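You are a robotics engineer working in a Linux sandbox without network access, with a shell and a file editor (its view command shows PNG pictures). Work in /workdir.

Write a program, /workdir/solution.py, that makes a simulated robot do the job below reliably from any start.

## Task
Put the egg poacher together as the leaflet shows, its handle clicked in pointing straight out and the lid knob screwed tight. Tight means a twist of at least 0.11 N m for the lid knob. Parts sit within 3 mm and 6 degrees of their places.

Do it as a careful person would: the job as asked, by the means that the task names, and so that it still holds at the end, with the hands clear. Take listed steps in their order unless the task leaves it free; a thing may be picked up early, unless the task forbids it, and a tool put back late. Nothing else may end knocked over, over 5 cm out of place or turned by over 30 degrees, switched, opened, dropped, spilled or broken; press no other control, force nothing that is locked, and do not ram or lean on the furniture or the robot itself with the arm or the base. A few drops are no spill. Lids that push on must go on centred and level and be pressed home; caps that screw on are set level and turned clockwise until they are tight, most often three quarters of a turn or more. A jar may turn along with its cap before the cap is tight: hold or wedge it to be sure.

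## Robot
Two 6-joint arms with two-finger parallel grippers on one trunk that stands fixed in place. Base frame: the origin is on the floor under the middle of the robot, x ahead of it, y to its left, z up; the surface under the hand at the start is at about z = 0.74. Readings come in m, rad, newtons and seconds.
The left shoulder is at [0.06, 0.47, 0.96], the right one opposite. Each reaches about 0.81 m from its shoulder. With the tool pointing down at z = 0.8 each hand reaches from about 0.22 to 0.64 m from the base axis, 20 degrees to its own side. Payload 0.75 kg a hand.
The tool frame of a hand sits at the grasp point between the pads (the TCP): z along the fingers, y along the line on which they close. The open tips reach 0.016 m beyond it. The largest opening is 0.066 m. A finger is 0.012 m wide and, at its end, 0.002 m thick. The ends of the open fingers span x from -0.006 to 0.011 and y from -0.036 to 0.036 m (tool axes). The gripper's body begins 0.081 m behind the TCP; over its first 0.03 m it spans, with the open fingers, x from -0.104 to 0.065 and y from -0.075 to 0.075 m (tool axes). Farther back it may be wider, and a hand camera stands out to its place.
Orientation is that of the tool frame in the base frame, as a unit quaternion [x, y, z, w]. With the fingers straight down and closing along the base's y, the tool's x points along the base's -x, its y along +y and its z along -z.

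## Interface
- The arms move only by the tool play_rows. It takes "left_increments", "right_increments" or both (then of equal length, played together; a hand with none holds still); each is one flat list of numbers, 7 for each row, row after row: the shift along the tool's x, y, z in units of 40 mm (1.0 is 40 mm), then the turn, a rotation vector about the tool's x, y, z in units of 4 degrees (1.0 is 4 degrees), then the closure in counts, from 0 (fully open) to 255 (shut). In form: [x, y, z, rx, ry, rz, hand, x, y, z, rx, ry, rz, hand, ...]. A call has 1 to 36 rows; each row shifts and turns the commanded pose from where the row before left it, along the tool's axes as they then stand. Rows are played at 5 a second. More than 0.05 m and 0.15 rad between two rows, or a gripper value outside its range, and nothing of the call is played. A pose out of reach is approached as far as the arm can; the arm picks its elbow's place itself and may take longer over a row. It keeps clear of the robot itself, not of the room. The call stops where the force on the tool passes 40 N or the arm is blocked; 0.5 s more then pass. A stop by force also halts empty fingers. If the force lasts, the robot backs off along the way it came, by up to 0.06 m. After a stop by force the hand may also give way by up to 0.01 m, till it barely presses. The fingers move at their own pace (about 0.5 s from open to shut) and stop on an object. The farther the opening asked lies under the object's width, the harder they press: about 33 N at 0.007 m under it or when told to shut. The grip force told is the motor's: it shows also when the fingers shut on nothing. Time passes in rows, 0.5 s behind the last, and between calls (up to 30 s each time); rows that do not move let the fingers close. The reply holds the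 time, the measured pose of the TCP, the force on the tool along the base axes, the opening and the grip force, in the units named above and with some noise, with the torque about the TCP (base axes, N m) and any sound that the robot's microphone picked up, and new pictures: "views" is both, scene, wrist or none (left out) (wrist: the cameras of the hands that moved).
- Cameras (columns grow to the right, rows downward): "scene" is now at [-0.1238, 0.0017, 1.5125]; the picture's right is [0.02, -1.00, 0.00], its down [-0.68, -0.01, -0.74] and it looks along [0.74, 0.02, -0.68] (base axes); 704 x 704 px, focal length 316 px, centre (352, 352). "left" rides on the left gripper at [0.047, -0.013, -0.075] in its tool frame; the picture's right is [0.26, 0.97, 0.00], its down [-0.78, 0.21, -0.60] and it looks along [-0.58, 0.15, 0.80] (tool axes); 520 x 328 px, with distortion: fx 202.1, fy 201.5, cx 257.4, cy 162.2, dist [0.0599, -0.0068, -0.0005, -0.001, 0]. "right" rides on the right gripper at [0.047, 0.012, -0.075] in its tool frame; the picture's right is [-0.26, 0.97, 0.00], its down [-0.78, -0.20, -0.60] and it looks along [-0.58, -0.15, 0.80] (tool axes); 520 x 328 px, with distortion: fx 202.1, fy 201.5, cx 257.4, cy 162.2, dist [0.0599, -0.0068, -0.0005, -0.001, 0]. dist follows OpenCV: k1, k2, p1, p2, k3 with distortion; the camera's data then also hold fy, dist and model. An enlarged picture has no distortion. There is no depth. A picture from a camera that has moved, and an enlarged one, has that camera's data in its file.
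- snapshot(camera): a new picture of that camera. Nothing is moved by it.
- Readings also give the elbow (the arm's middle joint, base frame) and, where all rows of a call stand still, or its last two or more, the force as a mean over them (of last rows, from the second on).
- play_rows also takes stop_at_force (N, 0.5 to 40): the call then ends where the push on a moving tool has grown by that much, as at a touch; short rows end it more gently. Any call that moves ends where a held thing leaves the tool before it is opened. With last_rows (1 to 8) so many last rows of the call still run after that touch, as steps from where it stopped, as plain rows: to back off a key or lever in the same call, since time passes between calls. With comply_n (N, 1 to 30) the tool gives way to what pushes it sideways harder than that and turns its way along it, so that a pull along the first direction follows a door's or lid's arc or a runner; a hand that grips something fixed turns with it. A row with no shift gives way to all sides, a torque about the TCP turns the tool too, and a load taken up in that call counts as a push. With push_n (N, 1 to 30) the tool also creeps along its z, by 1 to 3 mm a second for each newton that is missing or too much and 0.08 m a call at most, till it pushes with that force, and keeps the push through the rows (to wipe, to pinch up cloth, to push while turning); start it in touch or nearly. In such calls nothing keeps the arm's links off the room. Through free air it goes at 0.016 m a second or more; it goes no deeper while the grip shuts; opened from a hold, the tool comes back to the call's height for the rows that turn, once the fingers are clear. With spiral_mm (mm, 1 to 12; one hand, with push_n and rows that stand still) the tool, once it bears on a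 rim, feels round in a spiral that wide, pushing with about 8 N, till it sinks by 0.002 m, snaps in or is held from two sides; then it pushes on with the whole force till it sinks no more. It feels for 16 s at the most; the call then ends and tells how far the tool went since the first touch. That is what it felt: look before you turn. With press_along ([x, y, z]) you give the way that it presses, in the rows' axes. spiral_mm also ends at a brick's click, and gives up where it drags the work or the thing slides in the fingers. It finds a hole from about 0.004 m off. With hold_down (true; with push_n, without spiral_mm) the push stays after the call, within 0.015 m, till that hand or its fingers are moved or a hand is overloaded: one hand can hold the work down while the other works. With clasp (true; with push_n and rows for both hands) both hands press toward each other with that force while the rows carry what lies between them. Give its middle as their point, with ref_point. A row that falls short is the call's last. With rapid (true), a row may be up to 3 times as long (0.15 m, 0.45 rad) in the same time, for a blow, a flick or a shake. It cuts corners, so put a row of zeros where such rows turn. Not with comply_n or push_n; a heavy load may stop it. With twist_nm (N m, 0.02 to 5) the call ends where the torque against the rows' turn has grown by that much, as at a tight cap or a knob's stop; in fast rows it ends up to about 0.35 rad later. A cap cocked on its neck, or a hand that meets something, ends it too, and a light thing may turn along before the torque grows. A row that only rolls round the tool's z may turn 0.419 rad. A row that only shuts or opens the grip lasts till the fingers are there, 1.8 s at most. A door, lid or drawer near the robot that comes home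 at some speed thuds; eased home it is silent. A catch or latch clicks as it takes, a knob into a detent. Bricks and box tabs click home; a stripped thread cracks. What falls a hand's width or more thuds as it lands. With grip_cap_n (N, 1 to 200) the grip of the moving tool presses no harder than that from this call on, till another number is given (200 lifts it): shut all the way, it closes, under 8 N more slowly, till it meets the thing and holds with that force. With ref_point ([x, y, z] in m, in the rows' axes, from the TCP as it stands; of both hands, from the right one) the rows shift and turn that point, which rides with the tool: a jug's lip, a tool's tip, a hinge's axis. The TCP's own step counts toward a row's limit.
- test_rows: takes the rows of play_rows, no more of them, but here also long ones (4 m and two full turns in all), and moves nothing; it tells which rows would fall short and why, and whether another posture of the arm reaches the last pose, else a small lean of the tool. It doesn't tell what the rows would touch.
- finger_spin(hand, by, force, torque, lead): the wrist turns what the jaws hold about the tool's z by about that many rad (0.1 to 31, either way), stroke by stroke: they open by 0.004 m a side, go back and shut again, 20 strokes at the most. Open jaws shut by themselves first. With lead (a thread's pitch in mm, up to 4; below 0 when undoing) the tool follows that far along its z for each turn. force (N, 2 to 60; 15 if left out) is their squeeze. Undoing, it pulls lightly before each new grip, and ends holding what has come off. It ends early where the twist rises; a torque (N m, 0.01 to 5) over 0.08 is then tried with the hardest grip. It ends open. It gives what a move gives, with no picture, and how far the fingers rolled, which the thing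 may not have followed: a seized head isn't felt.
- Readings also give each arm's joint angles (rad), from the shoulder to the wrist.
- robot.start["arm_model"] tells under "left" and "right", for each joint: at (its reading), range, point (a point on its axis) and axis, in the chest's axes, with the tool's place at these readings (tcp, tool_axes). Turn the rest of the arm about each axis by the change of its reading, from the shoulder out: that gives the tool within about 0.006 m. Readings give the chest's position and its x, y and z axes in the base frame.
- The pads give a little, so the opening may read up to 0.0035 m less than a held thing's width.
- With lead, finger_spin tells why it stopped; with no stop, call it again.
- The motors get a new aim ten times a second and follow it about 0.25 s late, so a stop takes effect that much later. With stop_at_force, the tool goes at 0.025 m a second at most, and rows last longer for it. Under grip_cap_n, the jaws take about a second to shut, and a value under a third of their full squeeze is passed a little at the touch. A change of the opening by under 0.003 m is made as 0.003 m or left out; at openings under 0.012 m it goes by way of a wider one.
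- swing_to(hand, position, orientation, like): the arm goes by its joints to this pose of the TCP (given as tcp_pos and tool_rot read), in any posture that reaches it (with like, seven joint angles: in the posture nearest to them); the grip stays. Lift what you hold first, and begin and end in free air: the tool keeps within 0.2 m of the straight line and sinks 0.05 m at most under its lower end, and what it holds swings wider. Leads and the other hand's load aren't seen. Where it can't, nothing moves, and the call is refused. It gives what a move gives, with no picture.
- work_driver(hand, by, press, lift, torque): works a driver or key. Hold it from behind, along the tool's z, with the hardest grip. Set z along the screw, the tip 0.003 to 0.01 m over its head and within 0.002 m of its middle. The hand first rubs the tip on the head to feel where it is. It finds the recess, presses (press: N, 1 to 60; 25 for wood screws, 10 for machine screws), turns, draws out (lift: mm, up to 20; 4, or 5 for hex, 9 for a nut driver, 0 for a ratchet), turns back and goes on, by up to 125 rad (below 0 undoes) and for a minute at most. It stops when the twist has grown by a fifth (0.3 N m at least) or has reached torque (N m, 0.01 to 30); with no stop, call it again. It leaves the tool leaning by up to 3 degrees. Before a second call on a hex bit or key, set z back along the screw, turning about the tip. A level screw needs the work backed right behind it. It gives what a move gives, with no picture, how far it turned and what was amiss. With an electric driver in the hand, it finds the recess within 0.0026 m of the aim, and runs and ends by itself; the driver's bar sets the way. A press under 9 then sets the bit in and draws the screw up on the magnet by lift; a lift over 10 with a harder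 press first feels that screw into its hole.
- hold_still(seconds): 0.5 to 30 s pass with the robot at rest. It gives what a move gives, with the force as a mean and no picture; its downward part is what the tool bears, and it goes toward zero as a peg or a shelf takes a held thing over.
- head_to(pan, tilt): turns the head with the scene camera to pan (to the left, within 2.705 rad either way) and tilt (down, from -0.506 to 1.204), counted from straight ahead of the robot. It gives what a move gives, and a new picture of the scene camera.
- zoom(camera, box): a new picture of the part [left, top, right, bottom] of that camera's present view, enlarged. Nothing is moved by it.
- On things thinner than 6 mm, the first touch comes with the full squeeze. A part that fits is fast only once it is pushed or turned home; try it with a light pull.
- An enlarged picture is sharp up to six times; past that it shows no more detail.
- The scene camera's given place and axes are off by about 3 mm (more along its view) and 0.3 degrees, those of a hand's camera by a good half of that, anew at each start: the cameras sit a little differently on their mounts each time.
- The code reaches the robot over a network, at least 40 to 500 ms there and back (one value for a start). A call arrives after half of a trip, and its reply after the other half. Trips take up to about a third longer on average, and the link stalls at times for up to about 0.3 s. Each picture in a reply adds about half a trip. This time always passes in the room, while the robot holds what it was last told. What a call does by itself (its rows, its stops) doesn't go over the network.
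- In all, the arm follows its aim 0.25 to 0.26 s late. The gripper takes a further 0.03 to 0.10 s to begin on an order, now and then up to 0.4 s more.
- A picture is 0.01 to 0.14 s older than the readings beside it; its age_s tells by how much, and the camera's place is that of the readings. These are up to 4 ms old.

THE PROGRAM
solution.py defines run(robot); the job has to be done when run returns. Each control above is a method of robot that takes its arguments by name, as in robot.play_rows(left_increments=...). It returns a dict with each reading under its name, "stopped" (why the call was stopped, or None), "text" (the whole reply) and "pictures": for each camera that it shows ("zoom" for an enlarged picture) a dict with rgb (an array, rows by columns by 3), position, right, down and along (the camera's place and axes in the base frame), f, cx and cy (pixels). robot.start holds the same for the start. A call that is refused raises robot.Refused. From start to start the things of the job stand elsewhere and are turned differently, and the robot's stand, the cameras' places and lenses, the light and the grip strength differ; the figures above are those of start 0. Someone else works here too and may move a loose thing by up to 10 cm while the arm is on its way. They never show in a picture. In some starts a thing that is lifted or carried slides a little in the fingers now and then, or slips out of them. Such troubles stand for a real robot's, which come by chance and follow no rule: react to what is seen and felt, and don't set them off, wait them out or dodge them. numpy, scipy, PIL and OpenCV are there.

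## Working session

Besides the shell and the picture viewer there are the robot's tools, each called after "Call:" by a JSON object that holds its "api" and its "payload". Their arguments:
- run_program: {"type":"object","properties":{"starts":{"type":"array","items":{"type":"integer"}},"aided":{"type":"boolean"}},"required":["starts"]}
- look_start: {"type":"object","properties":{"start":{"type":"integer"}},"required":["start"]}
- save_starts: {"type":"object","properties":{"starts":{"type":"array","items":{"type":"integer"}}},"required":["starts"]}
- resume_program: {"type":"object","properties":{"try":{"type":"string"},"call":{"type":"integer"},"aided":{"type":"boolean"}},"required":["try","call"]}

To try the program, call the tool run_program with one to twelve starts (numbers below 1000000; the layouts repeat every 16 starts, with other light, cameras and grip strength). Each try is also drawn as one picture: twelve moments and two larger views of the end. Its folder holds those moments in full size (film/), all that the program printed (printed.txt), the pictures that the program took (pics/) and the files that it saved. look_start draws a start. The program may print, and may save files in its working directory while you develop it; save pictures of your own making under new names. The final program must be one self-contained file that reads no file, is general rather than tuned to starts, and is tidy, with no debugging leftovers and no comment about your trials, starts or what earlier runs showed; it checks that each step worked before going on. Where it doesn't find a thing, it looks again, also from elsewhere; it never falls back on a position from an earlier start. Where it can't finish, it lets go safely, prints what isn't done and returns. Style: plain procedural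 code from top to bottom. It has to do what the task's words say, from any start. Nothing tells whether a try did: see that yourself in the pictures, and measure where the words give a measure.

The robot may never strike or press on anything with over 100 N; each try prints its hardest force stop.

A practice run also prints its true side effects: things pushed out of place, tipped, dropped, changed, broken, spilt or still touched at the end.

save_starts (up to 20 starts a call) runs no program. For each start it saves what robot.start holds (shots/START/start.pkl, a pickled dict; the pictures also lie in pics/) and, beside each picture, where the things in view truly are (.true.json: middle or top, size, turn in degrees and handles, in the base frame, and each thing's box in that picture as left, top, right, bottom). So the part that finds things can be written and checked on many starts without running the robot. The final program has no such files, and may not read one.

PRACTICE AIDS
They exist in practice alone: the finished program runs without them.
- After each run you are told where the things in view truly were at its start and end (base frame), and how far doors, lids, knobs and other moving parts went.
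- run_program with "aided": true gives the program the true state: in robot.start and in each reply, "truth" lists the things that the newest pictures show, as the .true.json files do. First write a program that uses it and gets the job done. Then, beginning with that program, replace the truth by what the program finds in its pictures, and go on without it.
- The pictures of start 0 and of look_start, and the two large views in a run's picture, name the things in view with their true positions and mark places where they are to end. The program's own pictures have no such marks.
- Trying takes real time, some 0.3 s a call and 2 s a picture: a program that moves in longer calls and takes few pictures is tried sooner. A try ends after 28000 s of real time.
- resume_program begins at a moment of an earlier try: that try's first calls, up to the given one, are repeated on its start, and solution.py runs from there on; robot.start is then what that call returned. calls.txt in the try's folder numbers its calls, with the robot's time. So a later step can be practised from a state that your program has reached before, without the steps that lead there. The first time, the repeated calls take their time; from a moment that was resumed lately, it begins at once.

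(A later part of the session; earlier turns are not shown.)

```bash
cd /workdir; cat src/f_plans.py src/g_handling.py
```

```text
# ---------------------------------------------------------------- choosing grips and places

HANDLE_SEAT = frame(np.array([117.3, 0, 22.6]) * MM)
GRIPPER = np.array([(x, y, z) for z, xs, ys in [(16, (-2, 10), (0, 2)), (6, (-4, 12), (0, 6)), (-4, (-5, 13), (0, 10)),
                                                (-14, (-7, 4, 15), (0, 14)), (-28, (-12, 3, 18), (0, 20)),
                                                (-42, (-17, 2, 21), (0, 26)), (-81, (-104, -50, 10, 65), (-10, 42))]
                    for x in xs for y in ys]) * MM
HARD = 25


def grips(name):
    """The ways to take a part: the tool's poses in the part's frame, the part's width there and each way's cost."""
    part, tilts = PARTS[name], range(-10, 46, 5)
    if part is PAN:
        ways = [(100 * heading(a) + 53 * UP, a + turn, tilt, 3, 0)
                for a in range(30, 331, 10) for turn in (90, -90) for tilt in range(0, 31, 10)]
    elif part is HANDLE:
        ways = [((2, 0, 21.5), 180, tilt, 22.5, 0) for tilt in range(-30, 31, 10)]
    elif part is CUP:
        ways = [((28.8, 0, 36.5), a, tilt, 3.2 if a % 180 else 16, 0 if a % 180 else 3)
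                for a in (0, 90, 180, 270) for tilt in range(-30, 31, 5)]
    elif part is KNOB:
        ways = [(16 * UP - 4 * heading(a), a, tilt, 41, 0) for a in range(15, 360, 30) for tilt in range(-60, 31, 15)]
    else:
        height, width = (20, 18) if part is INSERT else (48, 28)
        ways = [((0, 0, height), a, tilt, width, 0) for a in range(0, 360, 15) for tilt in tilts]
    poses = [frame(np.array(point) * MM) @ spin(turn) @ spin(-tilt, [0, 1, 0]) @ DOWN @ frame(-PADS)
             for point, turn, tilt, _, _ in ways]
    return np.array(poses), np.array([way[3] for way in ways]) * MM, np.array([way[4] for way in ways])


def strain(job, hand, poses, openings, posts):
    """How awkward each pose of the tool is: too far, too near, leaning, twisted or close to things."""
    arm = arm_of(hand, poses) + 35 * MM * UP
    far = np.linalg.norm(arm, axis=-1) + 0.2 * job.lean[hand][0]
    cost = (np.maximum(far - 0.582, 0) / (7 * MM)) ** 2 + (np.maximum(0.2 - np.hypot(*arm.T[:2]).T, 0) / 0.01) ** 2
    roll = np.abs(roll_of(hand, poses))
    cost += ((180 - tilt_of(poses)) / 20) ** 2 + (roll / 150) ** 2 + (np.maximum(roll - 150, 0) / 3) ** 2
    for side in (1, -1):
        hull = (GRIPPER + np.asarray(openings)[..., None, None] * [0, 0.5, 0]) * [1, side, 1]
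        points = hull @ np.swapaxes(poses[..., :3, :3], -1, -2) + poses[..., None, :3, 3]
        clear = points[..., 2] - surface_under(job, points)
        for x, y, top, radius in posts:
            beside = np.hypot(points[..., 0] - x, points[..., 1] - y) - radius
            clear = np.minimum(clear, np.maximum(beside, points[..., 2] - top))
        cost += (np.maximum(6 * MM - clear.min(-1), 0) / (1.5 * MM)) ** 2
    return cost


def seats(job, name):
    """The poses in which a part is assembled as the leaflet shows, all equally good."""
    pan = job.places["pan"]
    if name == "handle":
        return np.array([pan @ HANDLE_SEAT])
    if name == "insert":
        return np.array([pan @ frame(42.5 * MM * UP) @ spin(a) for a in range(0, 360, 90)])
    if name in CUPS:
        holes = [job.places["insert"] @ spin(a) @ frame([52 * MM, 0, -22 * MM]) for a in range(45, 360, 90)]
        filled = [job.places[cup][:3, 3] for cup in CUPS if cup in job.seated and cup != name]
        return np.array([T for T in holes if all(np.linalg.norm(T[:3, 3] - point) > 0.03 for point in filled)])
    base = pan @ frame(51 * MM * UP) if name == "lid" else job.places["lid"] @ frame(55 * MM * UP)
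    return np.array([base @ spin(a) for a in range(0, 360, 15)])


def obstacles(job, name, T):
    """The posts that the fingers must keep off when a part is at T. Over the pan, the pan itself is not one."""
    over_pan = "pan" in job.places and np.linalg.norm((T - job.places["pan"])[:2, 3]) < 0.125
    return posts_round(job, name, *(["pan", *job.seated] if over_pan else []))


def choose_grip(job, hand, name, goals, upright=False):
    """The easiest way for a hand to take a part to one of the goals: its cost, the tool's pose in the part's frame,
    the part's width in the fingers and the goal. Upright asks for the tool to be along the part's axis."""
    poses, widths, costs = grips(name)
    here, openings = job.places[name], widths + 14 * MM
    costs = costs + strain(job, hand, here @ poses, openings, obstacles(job, name, here))
    costs = costs + upright * 100 * (180 - tilt_of(poses))
    best = np.argsort(costs)[:40]
    ends = strain(job, hand, goals[:, None] @ poses[best], openings[best], obstacles(job, name, goals[0]))
    turning = (wrap(yaw_of(goals) - yaw_of(here)) / 120) ** 2
    total = costs[best] + ends + turning[:, None]
    goal, way = np.unravel_index(total.argmin(), total.shape)
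    return SimpleNamespace(cost=total.min(), pose=poses[best[way]], width=widths[best[way]], goal=goals[goal])


def room(own, shifts, posts):
    """The least distance in plan between some posts, moved by each of the shifts, and other posts."""
    apart = own[:, None, :2] + shifts[:, None, None, :2] - posts[:, :2]
    return (np.linalg.norm(apart, axis=-1) - own[:, None, 3] - posts[:, 3]).min((1, 2))


def from_shoulder(hand, points):
    return np.linalg.norm((points - SHOULDER[hand])[..., :2], axis=-1)


def cheapest(job, name, cost, room_to):
    """The best of some choices, and the small parts that are in its way. room_to gives each choice's distance to
    the posts of a thing; a small part in the way adds to the cost, and anything else rules the choice out."""
    cost = cost + 1000 * (room_to("rests", posts_at(BOARD, job.board)) < 8 * MM)
    crowding = {}
    for other, T in job.places.items():
        if other != name and not (name == "pan" and other in job.seated):
            space = room_to(other, posts_at(PARTS[other], T))
            if PARTS[other].radius < 50 * MM and other not in job.seated and PARTS[name].radius > 50 * MM:
                crowding[other] = space < 20 * MM
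                cost = cost + 5 * crowding[other]
            else:
                cost = cost + (np.maximum((14 if name == "pan" else 30) * MM - space, 0) / (2 * MM)) ** 2
    best = cost.argmin()
    return best, [other for other in crowding if crowding[other][best]]


def work_spot(job):
    """Where on the board the right hand can work on the pan from above: the pan's pose there, the small parts to
    be cleared away first, and the room to be kept free for it."""
    pan = job.places["pan"]
    shifts = grid(0.25, 0.25, 4 * MM).reshape(-1, 3)
    shifts = shifts[(inside_board(job, pan[:3, 3] + shifts) > 72 * MM) & (from_shoulder("right", pan[:3, 3] + shifts) < 0.56)]
    body, handle = posts_at(PAN, pan), posts_at(HANDLE, pan @ HANDLE_SEAT)

    def room_to(other, posts):
        way = np.min([room(body, share * shifts, posts) for share in (0.25, 0.5, 0.75, 1)], axis=0)
        return way if other in ("rests", "handle") else np.minimum(way, room(handle, shifts, posts))

    cost = (np.maximum(from_shoulder("right", pan[:3, 3] + shifts) - 0.495, 0) / 0.012) ** 2
    best, crowd = cheapest(job, "pan", cost + 20 * np.linalg.norm(shifts, axis=1), room_to)
    shift = np.r_[shifts[best], 0]
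    return moved(pan, shifts[best]), crowd, np.vstack([body + share * shift for share in (0, 0.5, 1)] + [handle + shift])


def free_spot(job, hand, name, kept_free=()):
    """Where a hand can stand a part within the right hand's reach: the part's poses there and the small parts to be
    cleared away first."""
    part, here = PARTS[name], carry(job.places[name], PARTS[name].middle)
    big = part.radius > 50 * MM
    spots = (WORK_AREA + grid(0.24, 0.55, 8 * MM)).reshape(-1, 3)
    edge = inside_board(job, spots)
    spots = spots[((edge > (45 if big else 30) * MM) | (edge < -part.radius - 10 * MM)) & (spots[:, 0] > 0.23 + part.radius)]
    own = np.array([[0, 0, 0, part.radius]])
    easy, scale = (0.58, 0.04) if big else (0.52, 0.015)
    cost = 8 * np.linalg.norm(spots - here, axis=1)
    for arm in {hand, "right"}:
        far = from_shoulder(arm, spots)
        cost += (np.maximum(far - easy, 0) / scale) ** 2 + (np.maximum(0.28 - far, 0) / 0.01) ** 2
    if len(kept_free):
        cost += (np.maximum(32 * MM - room(own, spots, kept_free), 0) / (2 * MM)) ** 2
    best, crowd = cheapest(job, name, cost, lambda other, posts: room(own, spots, posts))
    level = float(surface_under(job, spots[best]))
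    return np.array([resting(part, spin(a), spots[best], level) for a in range(0, 360, 15)]), crowd


# ---------------------------------------------------------------- taking and placing

def way_in(hand, T):
    """The slant, kept to the gap between the fingers."""
    return unit(slant(hand, T) - T[2, 1] * T[:3, 1])


def take_hold(job, hand, name, goals, upright=False):
    """Looks at a part from close by and grips it in a way that suits one of the goals. Tells which goal."""
    job.opening[hand] = OPEN
    for _ in range(3):
        grip, assumed = choose_grip(job, hand, name, goals, upright), job.places[name]
        travel(job, hand, assumed @ grip.pose @ frame(-65 * MM * UP))
        sight(job, hand, name)
        if np.linalg.norm(gap(assumed, job.places[name])[3:]) < np.radians(10):
            break
    T = job.places[name] @ grip.pose
    follow(job, hand, [moved(T, 40 * MM * unit(way_in(hand, T) - T[:3, 2]))], 10 * MM)
    sight(job, hand, name, finely=True)
    T = job.places[name] @ grip.pose
    set_fingers(job, hand, grip.width + 16 * MM)
    if np.linalg.norm(lower(job, hand, T, way_in(hand, T))) > 4 * MM:
        raise Mishap(f"the {hand} hand does not get down to the {name}")
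    opening = set_fingers(job, hand, 0.0)
    if not -5.5 * MM < opening - grip.width < 2.5 * MM:
        raise Mishap(f"the {hand} hand has missed the {name}")
    job.held[hand] = name
    job.grasp[hand] = frame(within(tool(job, hand), T)[:3, 3] * [1, 0, 1]) @ np.linalg.inv(grip.pose)
    return grip.goal


def pick_up(job, hand, name, goals, upright=False):
    goal = take_hold(job, hand, name, goals, upright)
    rise_to(job, hand, moved(tool(job, hand), 55 * MM * UP - 10 * MM * heading(bearing(hand, tool(job, hand)))))
    sight_load(job, hand)
    return goal


def holding(job, hand, T):
    """The tool's pose that puts what it holds at T."""
    return T @ np.linalg.inv(job.grasp[hand])


def let_go(job, hand):
    """Opens the fingers a little and draws them up and away."""
    name, T = job.held[hand], tool(job, hand)
    if name:
        job.places[name], job.held[hand] = T @ job.grasp[hand], None
    follow(job, hand, [moved(T, 5 * MM * UP)])
    set_fingers(job, hand, job.now[hand + "_opening"] + 16 * MM)
    out = moved(T, 40 * MM * way_in(hand, T))
    follow(job, hand, [out, moved(out, 30 * MM * UP)], 10 * MM)
    job.opening[hand] = OPEN


def set_down(job, hand, goal):
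    """Stands what a hand holds on the table."""
    way = slant(hand, holding(job, hand, goal))
    travel(job, hand, moved(holding(job, hand, goal), 55 * MM * way))
    sight_load(job, hand)
    lower(job, hand, moved(holding(job, hand, goal), 8 * MM * way), way)
    sink(job, hand, 24 * MM)
    let_go(job, hand)


def shift(job, name, kept_free=()):
    """Stands a part where the right hand can easily take it, or first clears that place."""
    choices = []
    for hand in ("right", "left"):
        goals, crowd = free_spot(job, hand, name, kept_free)
        grip = choose_grip(job, hand, name, goals)
        choices.append((grip.cost, hand, goals, crowd))
    _, hand, goals, crowd = min(choices)
    if crowd:
        shift(job, crowd[0], posts_at(PARTS[name], goals[0]))
    else:
        set_down(job, hand, pick_up(job, hand, name, goals))


def draw_pan(job, goal):
    """Slides the pan over the board by its rim."""
    take_hold(job, "right", "pan", goal[None])
    way = gap(job.places["pan"], goal)[:3] * [1, 1, 0]
    end = moved(tool(job, "right"), way)
    count = 1 + int(np.linalg.norm(way) / (30 * MM))
    for k in range(count):
        follow(job, "right", [moved(end, way * ((k + 1) / count - 1))], 8 * MM)
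    let_go(job, "right")
```

```bash
cd /workdir; cat src/h_steps.py; cat dev_tail.py; cat build.py lg.sh fl.sh
```

```text
# ---------------------------------------------------------------- the leaflet's steps

# How far over its seat a part meets the seat's rim, and how far over it the part has surely gone past that rim.
RIM = {"handle": 12.4 * MM, "insert": 15.5 * MM, **dict.fromkeys(CUPS, 20 * MM), "lid": 7 * MM, "knob": 11 * MM}
PAST_RIM = {"handle": 6 * MM, "insert": 4 * MM, **dict.fromkeys(CUPS, 5 * MM), "lid": 3.2 * MM, "knob": 8 * MM}


def base_of(name):
    """The part that a part is put onto."""
    return "insert" if name in CUPS else "lid" if name == "knob" else "pan"


def look_at_seat(job, name, T):
    """Measures the place of what a part goes onto. The empty hand looks from nearly the posture T in which it will
    come back with the part, so that the arm's errors cancel, but drawn back so far that its camera sees the whole."""
    base = base_of(name)
    back = unit(T[:3, 0] * [1, 1, 0])
    view = moved(T, 60 * MM * UP + np.clip((job.places[base][:3, 3] - T[:3, 3]) @ back + 55 * MM, 0, 80 * MM) * back)
    travel(job, "right", moved(view, 30 * MM * UP))
    sight(job, "right", base)
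    follow(job, "right", [view], 10 * MM)
    sight(job, "right", base)


def fetch(job, name):
    """Picks a part up with the right hand, having looked at its seat. Tells the seat."""
    base, upright = base_of(name), name == "knob"
    grip = choose_grip(job, "right", name, seats(job, name), upright)
    seat = within(job.places[base], grip.goal)
    look_at_seat(job, name, grip.goal @ grip.pose)
    seat, lean = job.places[base] @ seat, job.lean["right"]
    pick_up(job, "right", name, seat[None], upright)
    job.lean["right"] = lean
    return seat


def load_pose(job):
    return tool(job, "right") @ job.grasp["right"]


def spot_pan(job, radius):
    """The pan's close-up and its fit, within radius of where the last survey found it, with the hand over it."""
    last = job.surveyed["pan"][0]
    pic = close_up(job, carry(last, [0.04, 0, 0.04]))
    load = last @ within(job.places["pan"], load_pose(job))
    return pic, locate(pic, PAN, [last], radius, loose(5, 0.05, 1, 0.1), [(PARTS[job.held["right"]], load)])


def miss(job, seat):
    """How far beside its seat the scene camera shows the held part to be."""
    name = job.held["right"]
    pic, pan = spot_pan(job, 12 * MM)
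    base, seat, load = (pan.pose @ within(job.places["pan"], T) for T in (job.places[base_of(name)], seat, load_pose(job)))
    covers = [(PARTS[base_of(name)], base)] if name != "knob" else []
    fit = locate(pic, PARTS[name], [load], 8 * MM, loose(4, 1, 1, 0.3), covers)
    return np.clip(gap(seat, fit.pose)[:3] * [1, 1, 0], -10 * MM, 10 * MM)


def press(job, force, steps, **options):
    """Plays steps while the right hand presses straight down."""
    return play(job, "right", steps, push_n=force, press_along=[float(v) for v in -tool(job, "right")[2, :3]], **options)


def is_in(job, seat):
    """Whether the held part has gone past its seat's rim. If not, it may have slid in the fingers: so it looks."""
    if load_pose(job)[2, 3] - seat[2, 3] > PAST_RIM[job.held["right"]]:
        sight_load(job, "right")
    return load_pose(job)[2, 3] - seat[2, 3] < PAST_RIM[job.held["right"]]


def put_on(job, name):
    """Fetches a part and brings it down into its seat. Where it catches on the rim, it feels for the opening or
    tries again with a better aim. Tells the seat."""
    seat = aim = fetch(job, name)
    for attempt in range(5):
        over = moved(aim, (RIM[name] + 4 * MM) * UP)
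        way = slant("right", holding(job, "right", over))
        (rise_to if attempt else travel)(job, "right", moved(holding(job, "right", over), 60 * MM * way))
        if attempt == 0:
            pan = spot_pan(job, 6 * MM)[1]
            if pan.score < 0.35 or np.linalg.norm(gap(job.surveyed["pan"][0], pan.pose)[:3]) > 2.5 * MM:
                raise Mishap("the pan has been moved")
        sight_load(job, "right")
        if np.linalg.norm(lower(job, "right", holding(job, "right", over), way)[:2]) > 1.5 * MM and attempt < 2:
            continue
        sink(job, "right", RIM[name] + 12 * MM)
        if name != "lid" and name not in CUPS and not is_in(job, seat):
            press(job, 6, np.zeros((4, 6)), spiral_mm=5)
        if is_in(job, seat):
            return seat
        aim = moved(seat, gap(seat, load_pose(job))[:3] * [1, 1, 0] - miss(job, seat))
    raise Mishap(f"the {name} does not go into its seat")


def note_seated(job, name, seat):
    job.held["right"], job.places[name], job.seated[name] = None, seat, within(job.places["pan"], seat)


def click_in_handle(job):
    """Sets the handle's peg into the pan's lug and presses, harder each time, till it is heard to snap in."""
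    seat = put_on(job, "handle")
    for force in (14, 20, 25, 30, 30):
        press(job, force, np.zeros((8, 6)))
        if "heard" in job.now["text"]:
            note_seated(job, "handle", seat)
            return let_go(job, "right")
    raise Mishap("the handle does not click in")


def roll(degrees, rows):
    """Steps that turn the tool about its own axis, clockwise as seen from behind it."""
    return np.tile([0, 0, 0, 0, 0, np.radians(degrees) / rows], (rows, 1))


def grip_knob_anew(job, at):
    """Eases off, opens the fingers, turns them back by whole lobes to about a roll of the wrist, and grips again."""
    sunk = job.places["knob"][2, 3] + 28 * MM - tool(job, "right")[2, 3]
    follow(job, "right", [moved(tool(job, "right"), (6 * MM + np.clip(sunk, 0, 5 * MM)) * UP)])
    set_fingers(job, "right", 56 * MM)
    play(job, "right", roll(30 * round((at - roll_of("right", tool(job, "right"))) / 30), 12))
    height = tool(job, "right")[2, 3] - job.places["knob"][2, 3]
    if not 36 * MM < set_fingers(job, "right", 0.0) < 44 * MM or not 15 * MM < height < 39 * MM:
        raise Mishap("the right hand has lost its grip on the knob")


def tighten_knob(job):
    """Screws the gripped knob down, stroke by stroke, till the twist rises. Then it tightens it slowly, pressing so
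    that the lid cannot turn along, and does so once more to see that it turns no farther."""
    for _ in range(14):
        stroke = 120 - roll_of("right", tool(job, "right"))
        stopped = press(job, 4, roll(stroke, max(1, min(36, round(stroke / 6.5)))), twist_nm=0.08)
        for _ in range(3 if stopped else 0):
            grip_knob_anew(job, 0)
            before = yaw_of(tool(job, "right"))
            press(job, 10, np.zeros((6, 6)))
            if "torque grew" not in (press(job, 10, roll(36, 36), twist_nm=0.17) or ""):
                break
            if wrap(before - yaw_of(tool(job, "right"))) < 7:
                job.tight = True
                return let_go(job, "right")
        grip_knob_anew(job, -120)
    raise Mishap("the knob does not get tight")


def next_step(job):
    """Does the next thing that the leaflet asks for, or that makes way for it."""
    if from_shoulder("right", job.places["pan"][:3, 3]) > 0.535 and "lid" not in job.seated:
        goal, crowd, kept_free = work_spot(job)
        return shift(job, crowd[0], kept_free) if crowd else draw_pan(job, goal)
    if "knob" in job.seated:
        take_hold(job, "right", "knob", job.places["knob"][None], upright=True)
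        job.held["right"] = None
        return tighten_knob(job)
    name = next(name for name in PARTS if name != "pan" and name not in job.seated)
    choices = [cup for cup in CUPS if cup not in job.seated] if name in CUPS else [name]
    cost, name = min((choose_grip(job, "right", name, seats(job, name), name == "knob").cost, name) for name in choices)
    if cost > 10 * (1 + job.shifts[name]):
        job.shifts[name] += 1
        return shift(job, name)
    job.tries[name] += 1
    if name == "handle":
        return click_in_handle(job)
    note_seated(job, name, put_on(job, name))
    return tighten_knob(job) if name == "knob" else let_go(job, "right")


def clear_hands(job):
    """Stands what a hand still holds on a free place of the table, and takes the hands up and away."""
    for hand, name in job.held.items():
        if name and name != "pan" and job.now[hand + "_opening"] > 1 * MM:
            rise_to(job, hand, moved(tool(job, hand), 50 * MM * UP))
            sight_load(job, hand)
            job.places[name] = tool(job, hand) @ job.grasp[hand]
            goals = free_spot(job, hand, name)[0]
            ends = np.array([holding(job, hand, goal) for goal in goals])
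            set_down(job, hand, goals[strain(job, hand, ends, 0.05, posts_round(job, name)).argmin()])
        elif np.linalg.norm(gap(tool(job, hand), PARKED[hand])[:3]) > 0.04:
            let_go(job, hand)


def recover(job):
    """Clears the hands after a mishap. A part that cannot be stood on the table is at last let go where it is."""
    for attempt in range(4):
        try:
            return clear_hands(job)
        except (Mishap, job.robot.Refused) as mishap:
            print("While clearing the hands:", mishap)
            if attempt > 0:
                job.held = dict.fromkeys(SHOULDER)


def begin(robot):
    job = SimpleNamespace(robot=robot, now=robot.start, places={}, surveyed={}, seated={}, doubted=set(), tight=False,
                          tries=dict.fromkeys(PARTS, 0), shifts=dict.fromkeys(PARTS, 0),
                          mount={}, mount_told={}, lens={}, descent={}, grasp={},
                          held=dict.fromkeys(SHOULDER), opening=dict.fromkeys(SHOULDER, OPEN),
                          lean=dict.fromkeys(SHOULDER, np.zeros(2)),
                          lean_spread=dict.fromkeys(SHOULDER, np.radians(4) ** 2 * np.eye(2)))
    for hand in SHOULDER:
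        measure_mount(job, hand, robot.start["pictures"][hand])
    job.scene = act(job, "head_to", pan=-0.1, tilt=0.86)["pictures"]["scene"]
    return job


def run(robot):
    job, mishaps = begin(robot), 0
    for _ in range(60):
        try:
            survey(job)
            if job.tight:
                break
            next_step(job)
        except (Mishap, robot.Refused) as mishap:
            print("Mishap:", mishap)
            mishaps += 1
            recover(job)
            if mishaps > 12:
                break
    undone = [f"the {name} is not fitted" for name in PARTS if name != "pan" and name not in job.seated]
    undone += [f"the {name} may not sit right" for name in job.doubted if name in job.seated]
    undone += [] if job.tight else ["the knob is not tight"]
    print("Not done: " + "; ".join(undone) if undone else "The egg poacher is put together.")
# ======================= development only =======================
import pickle, os, sys, time, traceback, functools, copy
sys.path.insert(0, '/workdir')
np.set_printoptions(precision=3, suppress=True, linewidth=200)
_log = open('log.txt', 'w'); _n = [0]; _depth = [0]; _last = {}; _pn = [0]; _t0 = time.time()
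_calls = open('calls.pkl', 'wb'); os.makedirs('d', exist_ok=True)
def L(*a):
    _print('  ' * _depth[0] + ' '.join(str(x) for x in a), file=_log, flush=True)
import builtins; _print = builtins.print
def print(*a):
    L('PRINT', *a); _print(*a)
def _show(T): return f"{np.round(T[:3,3]*1000,1)} yaw {yaw_of(T):.1f} ax {np.round(np.degrees(np.arcsin(T[:2,2])),1)}"
def _over(pic, items, covers=(), text='', s=1):
    im = np.ascontiguousarray(pic['rgb'][:, :, ::-1]); im = cv2.resize(im, None, fx=s, fy=s, interpolation=cv2.INTER_CUBIC)
    for k, (part, T) in enumerate(items):
        P, u, n = outline(pic, part, T, covers)
        for v, o in zip(u, usable(pic, u)):
            if abs(v).max() < 2000: cv2.circle(im, tuple(int(round(((x + .5) * s - .5) * 16)) for x in v), 10, [(0, 255, 0), (255, 255, 0), (255, 0, 255)][k % 3] if o else (0, 0, 255), -1, cv2.LINE_AA, 4)
    cv2.putText(im, text, (3, im.shape[0] - 6), 0, 0.45, (0, 0, 0), 3); cv2.putText(im, text, (3, im.shape[0] - 6), 0, 0.45, (0, 255, 0), 1)
    return im
def _slim(pic): return {k: v for k, v in pic.items() if k not in ('image', 'tensor')}
def _state(job): return copy.deepcopy({k: v for k, v in vars(job).items() if k not in ('robot',)})
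class _Robot:
    def __init__(s, r): s._r = r; s.start = r.start; s.Refused = r.Refused
    def __getattr__(s, name):
        def call(**k):
            _n[0] += 1
            r = getattr(s._r, name)(**k); _last['reply'] = r
            pickle.dump((_n[0], name, k, {a: b for a, b in r.items() if a not in ('pictures', 'truth')}), _calls); _calls.flush()
            if r.get('truth'): _last['truth'] = r['truth']
            if name in ('zoom', 'snapshot'): return r
            h = 'left' if 'left_increments' in k or k.get('hand') == 'left' else 'right'
            rows = np.array(k.get(h + '_increments', [0] * 7)).reshape(-1, 7)
            extra = [l for l in r['text'].split('\n') if l.strip() and not l.startswith(('left_', 'right_', 'chest', 'head', 'time', 'left joints', 'right joints'))]
            opt = {a: b for a, b in k.items() if a not in ('views', h + '_increments', 'hand')}
            T = frame(r[h + '_tcp_pos'], Rotation.from_quat(r[h + '_tool_rot']).as_rotvec())
            L(f"#{_n[0]} t{r['time']:.0f} {name[:4]} {h[0]} n{len(rows)} d{np.round(T[:3,:3] @ rows[:, :3].sum(0) * 40, 1)} g{rows[-1, 6]:.0f} -> {_show(T @ DOWN)} F{np.round(r[h + '_ft_force'], 1)} M{np.round(r[h + '_ft_torque'], 2)} op {r[h + '_opening'] * 1000:.1f}", opt or '', r['stopped'] or '', ' | '.join(extra))
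            return r
        return call
def _wrap(name, after=None, before=None):
    f = globals()[name]
    @functools.wraps(f)
    def g(job, *a, **k):
        L('>', name, *[x if isinstance(x, str) else _show(x) if getattr(x, 'shape', 0) == (4, 4) else f'{x:.4f}' if isinstance(x, float) else '' for x in a]); _depth[0] += 1
        st = before(job, *a) if before else None; r = None
        try:
            r = f(job, *a, **k); return r
        finally:
            if after: after(job, st, r, *a)
            _depth[0] -= 1
    globals()[name] = g
def _keep(name, key):
    f = globals()[name]
    def g(*a, **k):
        _last[key] = f(*a, **k); return _last[key]
    globals()[name] = g
_keep('hand_picture', 'pic'); _keep('close_up', 'zoom'); _keep('refine', 'fit')
def _dump(job, st, name, T, tag, pic, covers=()):
    _pn[0] += 1; f = f"d/{_pn[0]:03d}_{tag}_{name.replace(' ', '')}"
    sc = refine(pic, PARTS[name], T, T, loose(.01, .01, .01), covers, (2,)).score
    cv2.imwrite(f + '.jpg', _over(pic, [(PARTS[name], T)], covers, f'{f[2:]} {sc:.2f}'))
    pickle.dump({'pic': _slim(pic), 'job': st, 'T': T, 'now': {k: v for k, v in job.now.items() if k != 'pictures'}, 'truth': _last.get('truth')}, open(f + '.pkl', 'wb'))
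    return f'{f} score {sc:.2f}'
def _light(job, *a):
    s = _state(job); s.pop('scene', None); s['now'] = {k: v for k, v in s['now'].items() if k != 'pictures'}; return s
def _a_sight(job, st, r, hand, name, *a):
    T = job.places[name]; d = gap(st['places'][name], T)
    L(_dump(job, st, name, T, 'see', _last['pic'], covers_of(job, name)), _show(T), 'moved', np.round(d[:3] * 1000, 1), np.round(np.degrees(d[3:]), 1), 'lean', np.round(np.degrees(job.lean[hand]), 1))
def _a_load(job, st, r, hand, *a):
    name = st['held'][hand]; d = gap(frame(-PADS) @ st['grasp'][hand], frame(-PADS) @ job.grasp[hand])
    L(_dump(job, st, name, _last['pic']['tool'] @ job.grasp[hand], 'load', _last['pic']), 'grasp changed', np.round(d[:3] * 1000, 1), np.round(np.degrees(d[3:]), 1))
def _a_exam(job, st, r, ov, name, *a):
    if r is not None: L(_dump(job, st, name, r.pose, 'exam', _last['zoom'], covers_of(job, name)), _show(r.pose), f'{r.score:.2f}')
def _b_survey(job):
    pickle.dump(_state(job), open(f'd/state_{_n[0]}.pkl', 'wb')); L('STATE', _n[0], f'real {time.time() - _t0:.0f}s')
_wrap('sight', _a_sight, _light); _wrap('sight_load', _a_load, _light); _wrap('examine', _a_exam, _light); _wrap('survey', None, _b_survey)
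_wrap('lower', lambda job, st, r, *a: L('short', None if r is None else np.round(r * 1000, 1)))
for _f in ('take_hold', 'sink', 'set_down', 'shift', 'draw_pan', 'put_on', 'click_in_handle', 'tighten_knob', 'fetch', 'clear_hands', 'find_from_elsewhere'): _wrap(_f)
def _truth(name): return ' '.join(f"{t['name'].split()[-1]}{t['centre']}y{t['yaw']}t{t['tilt']}" for t in _last.get('truth', []) if t['name'].split()[-1] in ('pan', name.split()[0]))
_wrap('let_go')
_wrap('is_in', lambda job, st, r, seat: L('off seat', r, np.round(gap(seat, load_pose(job)) * [1000, 1000, 1000, 57, 57, 57], 1)))
_wrap('miss', lambda job, st, r, seat: L('miss', np.round(r * 1000, 1), _truth(job.held['right'])))
def _a_spot(job, st, r, *a): L(_dump(job, st, 'pan', r[1].pose, 'spot', r[0]), f'{r[1].score:.2f}', np.round(gap(job.surveyed['pan'][0], r[1].pose)[:3] * 1000, 1))
_wrap('spot_pan', _a_spot, _light)
def _a_sits(job, st, r, pic, name):
    T = _last['locate'].pose; seat = min(seats(job, name), key=lambda S: np.linalg.norm(gap(S, T) / np.repeat([MM, 0.1], 3)))
    L(_dump(job, st, name, T, 'sits', pic, covers_of(job, name)), name in job.seated and name not in job.doubted, np.round(gap(seat, T) * [1000, 1000, 1000, 57, 57, 57], 1))
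_keep('locate', 'locate'); _wrap('check_seat', _a_sits, _light)
_wrap('track_pan', lambda job, st, r, *a: L('pan', _show(job.places['pan']), f"{_last['locate'].score:.2f}", _truth('pan')))
_begin = begin
def begin(robot):
    if robot.start['time'] > 1:
        import glob
        def near(f):
            now = pickle.load(open(f, 'rb'))['now']; return abs(now['time'] - robot.start['time']) + 1000 * np.abs(np.subtract(now['right_tcp_pos'], robot.start['right_tcp_pos'])).sum()
        f = min(sorted(glob.glob('/workdir/runs/*/d/state_*.pkl'))[-400:], key=near); _n[0] = int(f.split('_')[-1][:-4]); L('RESUME', f, near(f))
        job = SimpleNamespace(**pickle.load(open(f, 'rb'))); job.robot = robot
        for k, v in dict(doubted=set(), tight=False, tries=dict.fromkeys(PARTS, 0), shifts=dict.fromkeys(PARTS, 0)).items(): job.__dict__.setdefault(k, v)
        job.__dict__.setdefault('descent', {}); job.__dict__.setdefault('lens', dict.fromkeys(SHOULDER, dict(f=202., cx=257.4, cy=162.2)))
        if 'left_tcp_pos' in robot.start: job.now = robot.start
        return job
    return _begin(robot)
_run = run
def run(robot):
    try: _run(_Robot(robot))
    except Exception: L(traceback.format_exc()); print(traceback.format_exc()[-200:])
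    L('END', f'real {time.time() - _t0:.0f}s')
import glob,sys
src=''.join(open(f).read() for f in sorted(glob.glob('/workdir/src/[a-y]_*.py')))
open('/workdir/main.py','w').write(src)
if len(sys.argv)>1:
    open('/workdir/solution.py','w').write(src+('' if sys.argv[1]=='final' else '\n\n'+open('/workdir/dev_tail.py').read()+(open(sys.argv[1]).read() if sys.argv[1]!='dev' else '')))
#!/bin/bash
# lg.sh rundir : log without the calls
grep -v '^ *#' /workdir/runs/$1*/log.txt | grep -v '> \(examine\|sight\|lower\|sink\|let_go\|take_hold\|bring\|survey\|is_in\|spot_pan\|check_seat\|track_pan\|miss\|fetch\)' | sed -E 's/^ +//; s/ +/ /g; s/\[ /[/g; s/ \]/]/g; s/ax \[-?0\. -?0\.\] //; s/d\///' | cut -c1-${2:-170}
#!/bin/bash
# fl.sh run [from-pattern] [width]: full log, compacted
sed -n "/${2:-.}/,\$p" /workdir/runs/$1*/log.txt | sed -E 's/^ +//; s/ +/ /g; s/\[ /[/g; s/ \]/]/g; s/ play [rl]//; s/ t[0-9]+//; s/.press_along.: \[[^]]*\]//; s/ax \[-?0\. -?0\.\] //; s/d\///; s/ g255//' | cut -c1-${3:-330}
```

```bash
cd /workdir; ./fl.sh 022_start2 "> tighten_knob" 200 | tail -60
```

```text
#756 n4 d[0. 0. 0.] -> [458.2 -179. 895.4] yaw 46.9 ax [0.9 -1.8] F[-1. 0.2 0.1] M[-0.03 0.12 -0.01] op 39.9 
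#757 n6 d[0. 0. 0.] -> [460. -178.3 895.1] yaw 46.9 ax [0.3 -2.2] F[-3.7 -2.5 12.4] M[-0.11 0.24 0.] op 39.9 {'push_n': 10, } 
#758 n36 d[0. 0. 0.] -> [460.1 -178.2 895.2] yaw 41.7 ax [0.3 -2.2] F[2.4 1.2 4.3] M[-0.03 -0.07 -0.01] op 39.9 {'push_n': 10, , 'twist_nm': 0.17} stopped in row 9 (right hand): the torque grew by the
#759 n2 d[0. 0. 6.] -> [458.2 -179.3 895.3] yaw 41.9 ax [0.8 -2.] F[-2.1 -1.5 -4.8] M[0.13 -0.25 0.] op 39.9 
#760 n4 d[0. 0. 0.] g39 -> [459.4 -179.2 897.4] yaw 42.1 ax [0.5 -2.] F[-3.5 -2.4 -3.] M[0.14 -0.07 -0.01] op 56.1 
#761 n12 d[0. 0. 0.] g39 -> [459.7 -179.1 898.1] yaw 42.1 ax [0.4 -2.] F[-0.1 -0.7 -0.9] M[0.1 -0.03 -0.03] op 56.1 
#762 n4 d[0. 0. 0.] -> [459.5 -179. 898.4] yaw 42.1 ax [0.5 -2.] F[-3.4 -2.3 0.2] M[0.17 -0.28 -0.01] op 39.9 
PRINT Mishap: the right hand has lost its grip on the knob
> clear_hands
> let_go right
#763 n2 d[0. 0. 5.] -> [458.8 -179.1 900.5] yaw 42.0 ax [0.9 -1.7] F[1.9 1.7 -4.5] M[-0.05 0.01 0.02] op 39.9 
#764 n4 d[0. 0. 0.] g39 -> [458.9 -179. 900.8] yaw 42.0 ax [0.8 -1.8] F[2.1 2. -1.5] M[-0.05 0. 0.03] op 56.1 
#765 n9 d[5. 3.1 67.3] g39 -> [462.2 -176.6 961.1] yaw 42.3 ax [1.1 -1.7] F[0.7 0.9 -4.2] M[0.08 -0.16 -0.02] op 56.1 
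> survey
STATE 765 real 1506s
#766 n18 d[-371.5 -277.3 69.2] g0 -> [217.5 -577. 1044.6] yaw 0.1 ax [-1.6 -4.1] F[0.6 0.4 -3.8] M[-0.13 -0.09 0.01] op 66.0 
> track_pan 
pan [455.2 -181.4 752.7] yaw -90.8 0.71 
> check_seat knob
140_sits_knob score 0.77 True [0.1 -0.1 0. -0.1 0.1 0.3]
> take_hold right knob 
#769 n23 d[62.6 441.3 -114.8] g0 -> [457.6 -189.3 947.7] yaw 44.2 ax [1.1 -0.] F[-6.2 -4.6 -0.9] M[0.15 -0.06 -0.04] op 66.0 
> sight right knob
141_see_knob score 0.69 [455.8 -181.9 858.6] yaw 0.6 moved [0.6 -0.8 -0.1] [0. 0. 0.8] lean [-0.1 -2.]
#771 n4 d[0.2 9.1 -23.1] g0 -> [461.4 -181.2 929.8] yaw 45.0 ax [0.8 -1.3] F[1.8 1.7 2.5] M[-0.14 0.09 -0.02] op 66.0 
> sight right knob
142_see_knob score 0.61 [455.3 -182.2 859.5] yaw 0.5 moved [-0.4 -0.4 0.9] [0. 0. -0.1] lean [0.6 -2.2]
#773 n4 d[0. 0. 0.] g35 -> [460.7 -180.8 927.4] yaw 45.3 ax [1.2 -1.4] F[-2.7 -1.4 0.4] M[0.04 -0.21 0.01] op 57.1 
> lower right [455.3 -182.2 885.5] yaw 90.0 
#774 n3 d[-2.3 0.6 -12.] g35 -> [457.8 -179.6 914.] yaw 45.2 ax [1. -1.8] F[2.9 2.2 1.6] M[-0.1 0.13 -0.01] op 57.1 
#775 n3 d[-0.6 -1.1 -8.6] g35 -> [455.6 -179.9 904.4] yaw 45.1 ax [1. -2.1] F[1.7 1.8 1.4] M[-0.12 0.05 0.03] op 57.1 
#776 n2 d[0.9 -1.3 -5.7] g35 -> [456.3 -179.8 901.4] yaw 45.2 ax [0.5 -2.1] F[0.9 0.9 2.5] M[-0.05 0.13 -0.05] op 57.1 
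#777 n2 d[0.1 -1.5 -4.8] g35 -> [456. -180.3 897.1] yaw 44.9 ax [0.5 -2.3] F[1.1 0.8 2.5] M[-0.11 0.13 0.01] op 57.1 
#778 n2 d[-0. -1. -3.5] g35 -> [455.9 -180.9 894.5] yaw 44.9 ax [0.5 -2.3] F[1. 1.4 2.2] M[-0.11 0.13 -0.01] op 57.1 
#779 n2 d[-0.1 -0.7 -2.7] g35 -> [455.2 -182.5 889.5] yaw 44.7 ax [1. -1.8] F[-4.3 -3.2 0.] M[0.11 -0.11 0.03] op 57.1 
#780 n2 d[0.1 0.2 -2.5] g35 -> [455.2 -182.7 887.8] yaw 44.7 ax [1.1 -1.7] F[-3.5 -2.8 0.3] M[-0.03 0.04 0.02] op 57.1 
#781 n2 d[0. 0.3 -2.5] g35 -> [457. -182.2 885.1] yaw 44.7 ax [0.8 -2.] F[1.5 2.1 2.1] M[-0.06 0.09 0.01] op 57.1 
short [1.7 0. -0.4]
#782 n4 d[0. 0. 0.] -> [456.8 -181.8 884.7] yaw 44.7 ax [0.8 -2.] F[-2.2 0.1 1.9] M[0.05 -0.13 0.] op 40.3 
> tighten_knob
#783 n20 d[0. 0. 0.] -> [457.6 -181.7 884.5] yaw 36.8 ax [0.7 -2.2] F[0.8 1. 0.6] M[-0.02 -0.07 -0.08] op 40.3 {'push_n': 4, , 'twist_nm': 0.08} stopped in row 3 (right hand): the torque grew by the a
#784 n2 d[0.1 0. 9.] -> [455.8 -181.9 885.7] yaw 37.6 ax [1.2 -1.9] F[-0.2 0.9 -6.] M[0.17 -0.24 -0.02] op 40.3 
#785 n4 d[0. 0. 0.] g39 -> [455.3 -182.7 886.] yaw 37.6 ax [1.3 -1.6] F[1.4 -0.5 -3.3] M[0.14 -0.06 0.01] op 56.1 
#786 n12 d[0. 0. 0.] g39 -> [455.6 -182.5 886.9] yaw 37.6 ax [1.3 -1.6] F[0.4 -0.2 -2.9] M[0.11 -0.13 0.02] op 56.1 
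#787 n4 d[0. 0. 0.] -> [455.2 -182.4 887.3] yaw 37.8 ax [1.3 -1.6] F[-1.8 0.3 -0.9] M[0.23 -0.19 -0.04] op 40.3 
#788 n6 d[0. 0. 0.] -> [457.2 -181.1 886.8] yaw 37.7 ax [0.6 -2.1] F[-3.8 -2.2 14.8] M[-0.11 0.33 0.01] op 40.3 {'push_n': 10, } 
#789 n36 d[0. 0. 0.] -> [457. -181. 887.] yaw 37.6 ax [0.6 -2.2] F[-0.5 -0.3 3.7] M[0.06 -0.14 0.03] op 40.3 {'push_n': 10, , 'twist_nm': 0.17} stopped in row 3 (right hand): the torque grew by the am
> let_go right
#790 n2 d[0. 0. 5.] -> [456.4 -181.4 887.2] yaw 37.6 ax [0.8 -2.] F[-1.2 -0.4 0.4] M[0.04 -0.38 -0.05] op 40.3 
#791 n4 d[0. 0. 0.] g37 -> [455.6 -182.1 887.8] yaw 37.4 ax [1. -1.8] F[-3.4 -2. -1.8] M[0.07 -0.14 0.] op 56.1 
#792 n9 d[6. 4.3 68.8] g37 -> [460.5 -178.8 948.] yaw 38.1 ax [1.5 -1.8] F[0.4 0.4 -3.2] M[0.08 -0.13 0.02] op 56.1 
> survey
STATE 792 real 1568s
#793 n18 d[-360. -292.6 78.3] g0 -> [219.4 -579.4 1045.4] yaw 0.3 ax [-2.7 -3.6] F[-0.3 0.7 -4.5] M[-0.13 -0.1 -0.02] op 66.0 
> track_pan 
pan [456.3 -180.7 752.7] yaw -91.1 0.68 
> check_seat knob
143_sits_knob score 0.75 True [0.2 -0.1 -0. 0.3 -0.1 -4.6]
PRINT The egg poacher is put together.
END real 1574s
```

```bash
cd /workdir; ./lg.sh 022_start2 150 | grep -v "_exam_" | head -150
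```

```text
STATE 1 real 2s
> shift cup 4 
011_see_cup4 score 0.77 [323.9 -159.2 738.9] yaw 79.0 moved [-2.3 1.7 -1.] [0. 0. -2.1] lean [0.7 -0.4]
012_see_cup4 score 0.76 [326.3 -161.4 741.1] yaw 81.3 moved [2.5 -2.2 2.2] [0. 0. 2.3] lean [1.5 -2.2]
short [0.3 -0.3 0.7]
013_load_cup4 score 0.82 grasp changed [0.4 -0. -0.] [-0.1 0.3 0.3]
> set_down right [299. -148. 740.] yaw 105.0 ax [0. 0.]
014_load_cup4 score 0.79 grasp changed [0. 0. 0.1] [-0. 0.1 0.1]
short [0.3 0.5 1.]
STATE 49 real 66s
> shift knob 
016_see_knob score 0.71 [503.2 -247.1 751.3] yaw 27.7 moved [0.8 -2.8 -2.6] [0. 0. 0.8] lean [1.5 -2.2]
017_see_knob score 0.62 [503.4 -246.8 752.8] yaw 27.8 moved [0.2 0.3 1.5] [0. 0. 0.1] lean [1.5 -2.2]
short [-1.3 -0.8 -0.6]
018_load_knob score 0.60 grasp changed [-1.4 -0.3 0.1] [0. 0. 0.2]
> set_down right [355. -292. 740.] yaw 30.0 ax [0. 0.]
019_load_knob score 0.57 grasp changed [-0.1 0. 0.1] [-0. -0.2 0.]
short [-0.3 0.1 -1.8]
STATE 86 real 113s
> draw_pan [462.5 -176.5 749.1] yaw -89.1 ax [0. 0.]
021_see_pan score 0.67 [588.8 -75. 751.9] yaw -89.0 moved [-1.7 -2.5 2.8] [0. 0. 0.1] lean [1.4 -2.9]
022_see_pan score 0.67 [589.2 -74.8 752.5] yaw -89.0 moved [0.4 0.2 0.5] [0. 0. 0.] lean [1.3 -2.9]
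short [-0. -0.6 -1.9]
STATE 112 real 166s
> click_in_handle
> put_on handle
024_see_pan score 0.62 [454.1 -181.1 751.] yaw -89.4 moved [-2.6 -3.4 -1.8] [0. 0. 0.9] lean [1.4 -2.8]
025_see_pan score 0.66 [454.4 -180.6 751.2] yaw -89.3 moved [0.3 0.5 0.2] [0. 0. 0.1] lean [1.4 -2.6]
026_see_handle score 0.88 [425.3 -321.1 760.1] yaw -88.0 moved [-5.2 0.6 7.8] [0. 0. 1.9] lean [1.4 -2.6]
027_see_handle score 0.75 [424.9 -321.7 761.1] yaw -87.5 moved [-0.5 -0.6 1.1] [0. 0. 0.5] lean [1.4 -2.6]
short [0.1 -0.2 0.7]
028_load_handle score 0.72 grasp changed [0.1 -0.1 0.2] [-0.3 1. 0.8]
029_spot_pan score 0.73 0.73 [0. -0. 0.]
030_load_handle score 0.69 grasp changed [-0.5 -0.1 0.5] [-0.2 -0.5 -0.2]
short [0.1 -0.4 -0.1]
off seat True [1.1 -0.1 4.1 0.6 -0. 0.2]
off seat True [1.1 -0.1 4.1 0.6 -0. 0.2]
STATE 159 real 239s
pan [456.1 -178.3 752.8] yaw -90.3 0.68 
031_sits_handle score 0.77 True [-0.2 0.4 -0. 0.4 -0.4 0.7]
> shift insert
032_see_insert score 0.83 [652.8 267.5 752.1] yaw 81.2 moved [1.3 -8.3 -1.4] [0. 0. 0.5] lean [1.2 -5.]
033_see_insert score 0.87 [653.1 265.9 753.7] yaw 81.1 moved [0.3 -1.6 1.6] [0. 0. -0.1] lean [1.2 -4.9]
short [-0.9 -0.9 -0.]
034_load_insert score 0.86 grasp changed [-0.6 0.1 0.8] [0.3 -2. 0.5]
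> set_down left [499. 52. 752.] yaw 75.0 ax [0. 0.]
035_load_insert score 0.86 grasp changed [-0. 0.1 0.] [0.1 0. 0.]
short [-1.2 2. -0.5]
STATE 198 real 291s
pan [456.1 -178.4 752.8] yaw -90.5 0.70 
036_sits_handle score 0.78 True [0.1 0.6 -0. 0.8 -0.3 1.3]
> put_on insert
038_see_pan score 0.62 [461.9 -185.4 753.5] yaw -90.6 moved [5.8 -7. 0.7] [0. 0. -0.1] lean [1.4 -2.4]
039_see_pan score 0.57 [462.3 -186. 753.6] yaw -90.7 moved [0.4 -0.6 0.] [0. 0. -0.1] lean [1.3 -2.3]
040_see_insert score 0.78 [503.5 61.9 755.7] yaw -13.9 moved [3.9 -3.8 2.1] [0. 0. 0.7] lean [1. -1.8]
041_see_insert score 0.80 [503.6 61.9 755.7] yaw -14.1 moved [0.1 0.1 -0.] [0. 0. -0.2] lean [1. -1.7]
short [0.4 -1.6 0.3]
042_load_insert score 0.78 grasp changed [-0.5 -0.1 0.1] [-0. -1.2 0.1]
043_spot_pan score 0.56 0.67 [-0. 0.1 0.]
044_load_insert score 0.77 grasp changed [0. -0. -0.1] [0. -0.2 0.]
short [-0.9 0.3 -0.1]
off seat True [-0.7 -1.2 0.4 0.7 -0.3 1.2]
off seat True [-0.7 -1.2 0.4 0.7 -0.3 1.2]
STATE 249 real 375s
pan [454.5 -180.3 752.8] yaw -90.4 0.68 
045_sits_insert score 0.86 True [0. -0. -0. 0.1 -0. 0.1]
> put_on cup 4
046_see_insert score 0.74 [454.4 -179.5 793.3] yaw 0.2 moved [-0.1 0.9 -1.9] [0. 0. 0.5] lean [1.2 -2.]
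047_see_insert score 0.70 [455.2 -180. 793.5] yaw 0.4 moved [0.8 -0.5 0.2] [0. 0. 0.2] lean [1.3 -2.1]
048_see_cup4 score 0.73 [298.2 -147.7 741.5] yaw 104.2 moved [-0.8 0.1 1.3] [0. 0. -3.] lean [1.4 -2.2]
049_see_cup4 score 0.75 [299. -147.5 741.4] yaw 105.4 moved [0.8 0.2 -0.1] [0. 0. 1.2] lean [1.4 -2.3]
short [0.2 0. 0.8]
050_load_cup4 score 0.81 grasp changed [0.2 -0.1 0.1] [-0.1 0.3 -0.2]
051_spot_pan score 0.59 0.59 [0.8 1.1 0.]
052_load_cup4 score 0.76 grasp changed [0.1 0. 0.] [-0.1 0.2 0.2]
short [0.5 0.5 0.2]
off seat True [-1.2 -0.2 2.5 0.2 -0.1 0.3]
STATE 299 real 454s
pan [453.7 -179.2 752.7] yaw -88.8 0.61 
053_sits_cup4 score 0.92 True [0. -0.1 -0. 0.1 -0. 1.1]
> put_on cup 2
054_see_insert score 0.65 [452.1 -182. 794.7] yaw 0.7 moved [-1.5 -2.4 -0.6] [0. 0. -0.2] lean [1.6 -1.8]
055_see_insert score 0.65 [453.7 -182.2 794.8] yaw 0.3 moved [1.6 -0.2 0.] [0. 0. -0.4] lean [1.2 -2.]
056_see_cup2 score 0.77 [350.3 33.9 742.4] yaw -140.9 moved [0. -1.3 1.8] [0. 0. 4.] lean [1.2 -2.1]
057_see_cup2 score 0.75 [350.3 34.1 742.6] yaw -140.6 moved [-0.1 0.1 0.2] [0. 0. 0.3] lean [1. -2.2]
short [-0.3 0. -2.1]
058_load_cup2 score 0.78 grasp changed [-1.8 0. 0.2] [-0.1 -0.5 -0.4]
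059_spot_pan score 0.53 0.54 [1.6 0.1 0.]
060_load_cup2 score 0.81 grasp changed [0.4 -0. 0.1] [-0. 0.8 -0.]
short [-1.4 0.1 -2.4]
061_load_cup2 score 0.86 grasp changed [-0.1 0. -0.3] [0.1 -0.2 -0.]
off seat False [-0.2 -0.1 12.9 0.9 0. 0.2]
062_spot_pan score 0.53 0.53 [1.5 0.1 0.]
miss [-3.6 -1.5 0.] cup[0.339, 0.29, 0.762]y103.0t0 cup[0.458, 0.333, 0.766]y-52.0t22 cup[0.418, -0.146, 0.795]y135.0t0 cup[0.418, -0.221, 0.807]y-136
063_load_cup2 score 0.80 grasp changed [0.1 -0. 0.2] [-0. 0.3 -0.]
short [0.5 0.8 0.7]
off seat True [0.8 1.5 0.9 0.5 -0. 0.2]
STATE 372 real 570s
pan [451.1 -182.4 752.7] yaw -91.0 0.65 
064_sits_cup4 score 0.90 True [0. -0.3 0. 0. 0. 1.7]
065_sits_cup2 score 0.89 True [-0.4 -0.1 -0. -0. 0.2 0.2]
> shift cup 1
066_see_cup1 score 0.90 [341.3 287.6 739.2] yaw 102.6 moved [5.3 -4.7 -0.9] [0. 0. -0.9] lean [1.2 -5.]
067_see_cup1 score 0.85 [340.3 286.6 739.5] yaw 103.4 moved [-1. -1. 0.3] [0. 0. 0.8] lean [1.2 -5.]
short [-1.9 0.2 0.3]
068_load_cup1 score 0.83 grasp changed [0.2 0.3 -0.] [0. -0.8 0.2]
> set_down left [275. 4. 740.] yaw 75.0 ax [0. 0.]
069_load_cup1 score 0.78 grasp changed [-0.1 0. 6.1] [-0. 0.1 0.]
short [-0.5 0.6 -0.1]
STATE 408 real 611s
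pan [451.2 -182.3 752.7] yaw -91.0 0.73 
070_sits_cup4 score 0.91 True [-0.1 -0.3 0. 0.1 -0. 1.3]
071_sits_cup2 score 0.91 True [-0.5 -0.1 -0. -0. 0.2 0.4]
> put_on cup 1
073_see_insert score 0.67 [453.1 -183.8 796.] yaw -0.3 moved [2.1 -1.1 0.7] [0. 0. 0.3] lean [1.4 -2.3]
074_see_insert score 0.67 [453.5 -183.9 796.3] yaw -0.5 moved [0.4 -0.1 0.3] [0. 0. -0.2] lean [1.4 -2.2]
075_see_cup1 score 0.73 [275.6 14.7 741.] yaw 70.9 moved [-0.3 -0.7 0.8] [0. 0. -5.6] lean [1.5 -2.2]
076_see_cup1 score 0.72 [276.3 15.5 742.9] yaw 72.2 moved [0.7 0.8 1.9] [0. 0. 1.3] lean [1.6 -2.2]
short [-0.2 -0.9 0.1]
077_load_cup1 score 0.79 grasp changed [2.4 0.1 -0.1] [-0.1 0.4 0.3]
078_spot_pan score 0.61 0.61 [1.3 0.5 0.]
079_load_cup1 score 0.84 grasp changed [0.1 0. 0.2] [-0.2 0.2 0.2]
short [-0.5 0.4 -2.1]
off seat True [0.3 1.8 -1. 0.9 -0.5 1.4]
STATE 464 real 693s
pan [452. -181.5 752.8] yaw -90.5 0.70 
080_sits_cup4 score 0.90 True [-0.5 -0.9 0. 0.1 0. 2.2]
081_sits_cup2 score 0.90 True [-0.2 -0.8 -0. -0. 0.2 1.1]
082_sits_cup1 score 0.89 True [0.2 0.7 -0. 0. -0.1 -1.4]
> shift cup 3
083_see_cup3 score 0.88 [452.3 324.1 741.9] yaw -52.8 ax [1.1 21.2] moved [-2.2 -2.7 -5.1] [0.8 1. -1.] lean [1.2 -5.]
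084_see_cup3 score 0.84 [452. 323.3 741.9] yaw -52.6 ax [0.2 21.2] moved [-0.3 -0.8 0.] [-0. -0.8 0.4] lean [1.3 -5.]
short [0.7 0.4 -1.]
085_load_cup3 score 0.82 grasp changed [1.5 0.2 0.1] [0. -0.6 -0.7]
> set_down left [275. 4. 740.] yaw -90.0 ax [0. 0.]
086_load_cup3 score 0.85 grasp changed [-0. 0. 0.1] [0. -0.1 -0.1]
short [-1.4 2.6 -1.5]
STATE 501 real 733s
pan [452.1 -181.5 752.8] yaw -90.4 0.77 
087_sits_cup4 score 0.90 True [-0.5 -0.8 0. 0.1 0. 2.]
088_sits_cup2 score 0.90 True [-0.3 -0.7 -0. -0. 0.2 0.9]
089_sits_cup1 score 0.88 True [0.2 0.8 -0. 0. -0.1 2.7]
> put_on cup 3
091_see_insert score 0.69 [449.1 -184.2 795.2] yaw -0.6 moved [-2.6 -2.4 -0.1] [0. 0. 0.2] lean [1.6 -2.4]
092_see_insert score 0.59 [449.7 -185.1 795.4] yaw -0.1 moved [0.6 -0.9 0.2] [0. 0. 0.5] lean [1.6 -2.4]
093_see_cup3 score 0.76 [273.9 18.4 742.3] yaw -98.4 moved [-1.2 -0.1 2.] [0. 0. -9.1] lean [1.6 -2.4]
094_see_cup3 score 0.72 [274.7 19. 743.] yaw -99.1 moved [0.8 0.6 0.6] [0. 0. -0.6] lean [1.6 -2.5]
short [-0.7 -0.1 0.2]
095_load_cup3 score 0.58 grasp changed [-7.3 -0. 0.3] [0. -4.4 0.1]
096_spot_pan score 0.58 0.59 [0.4 -0.3 0.]
```

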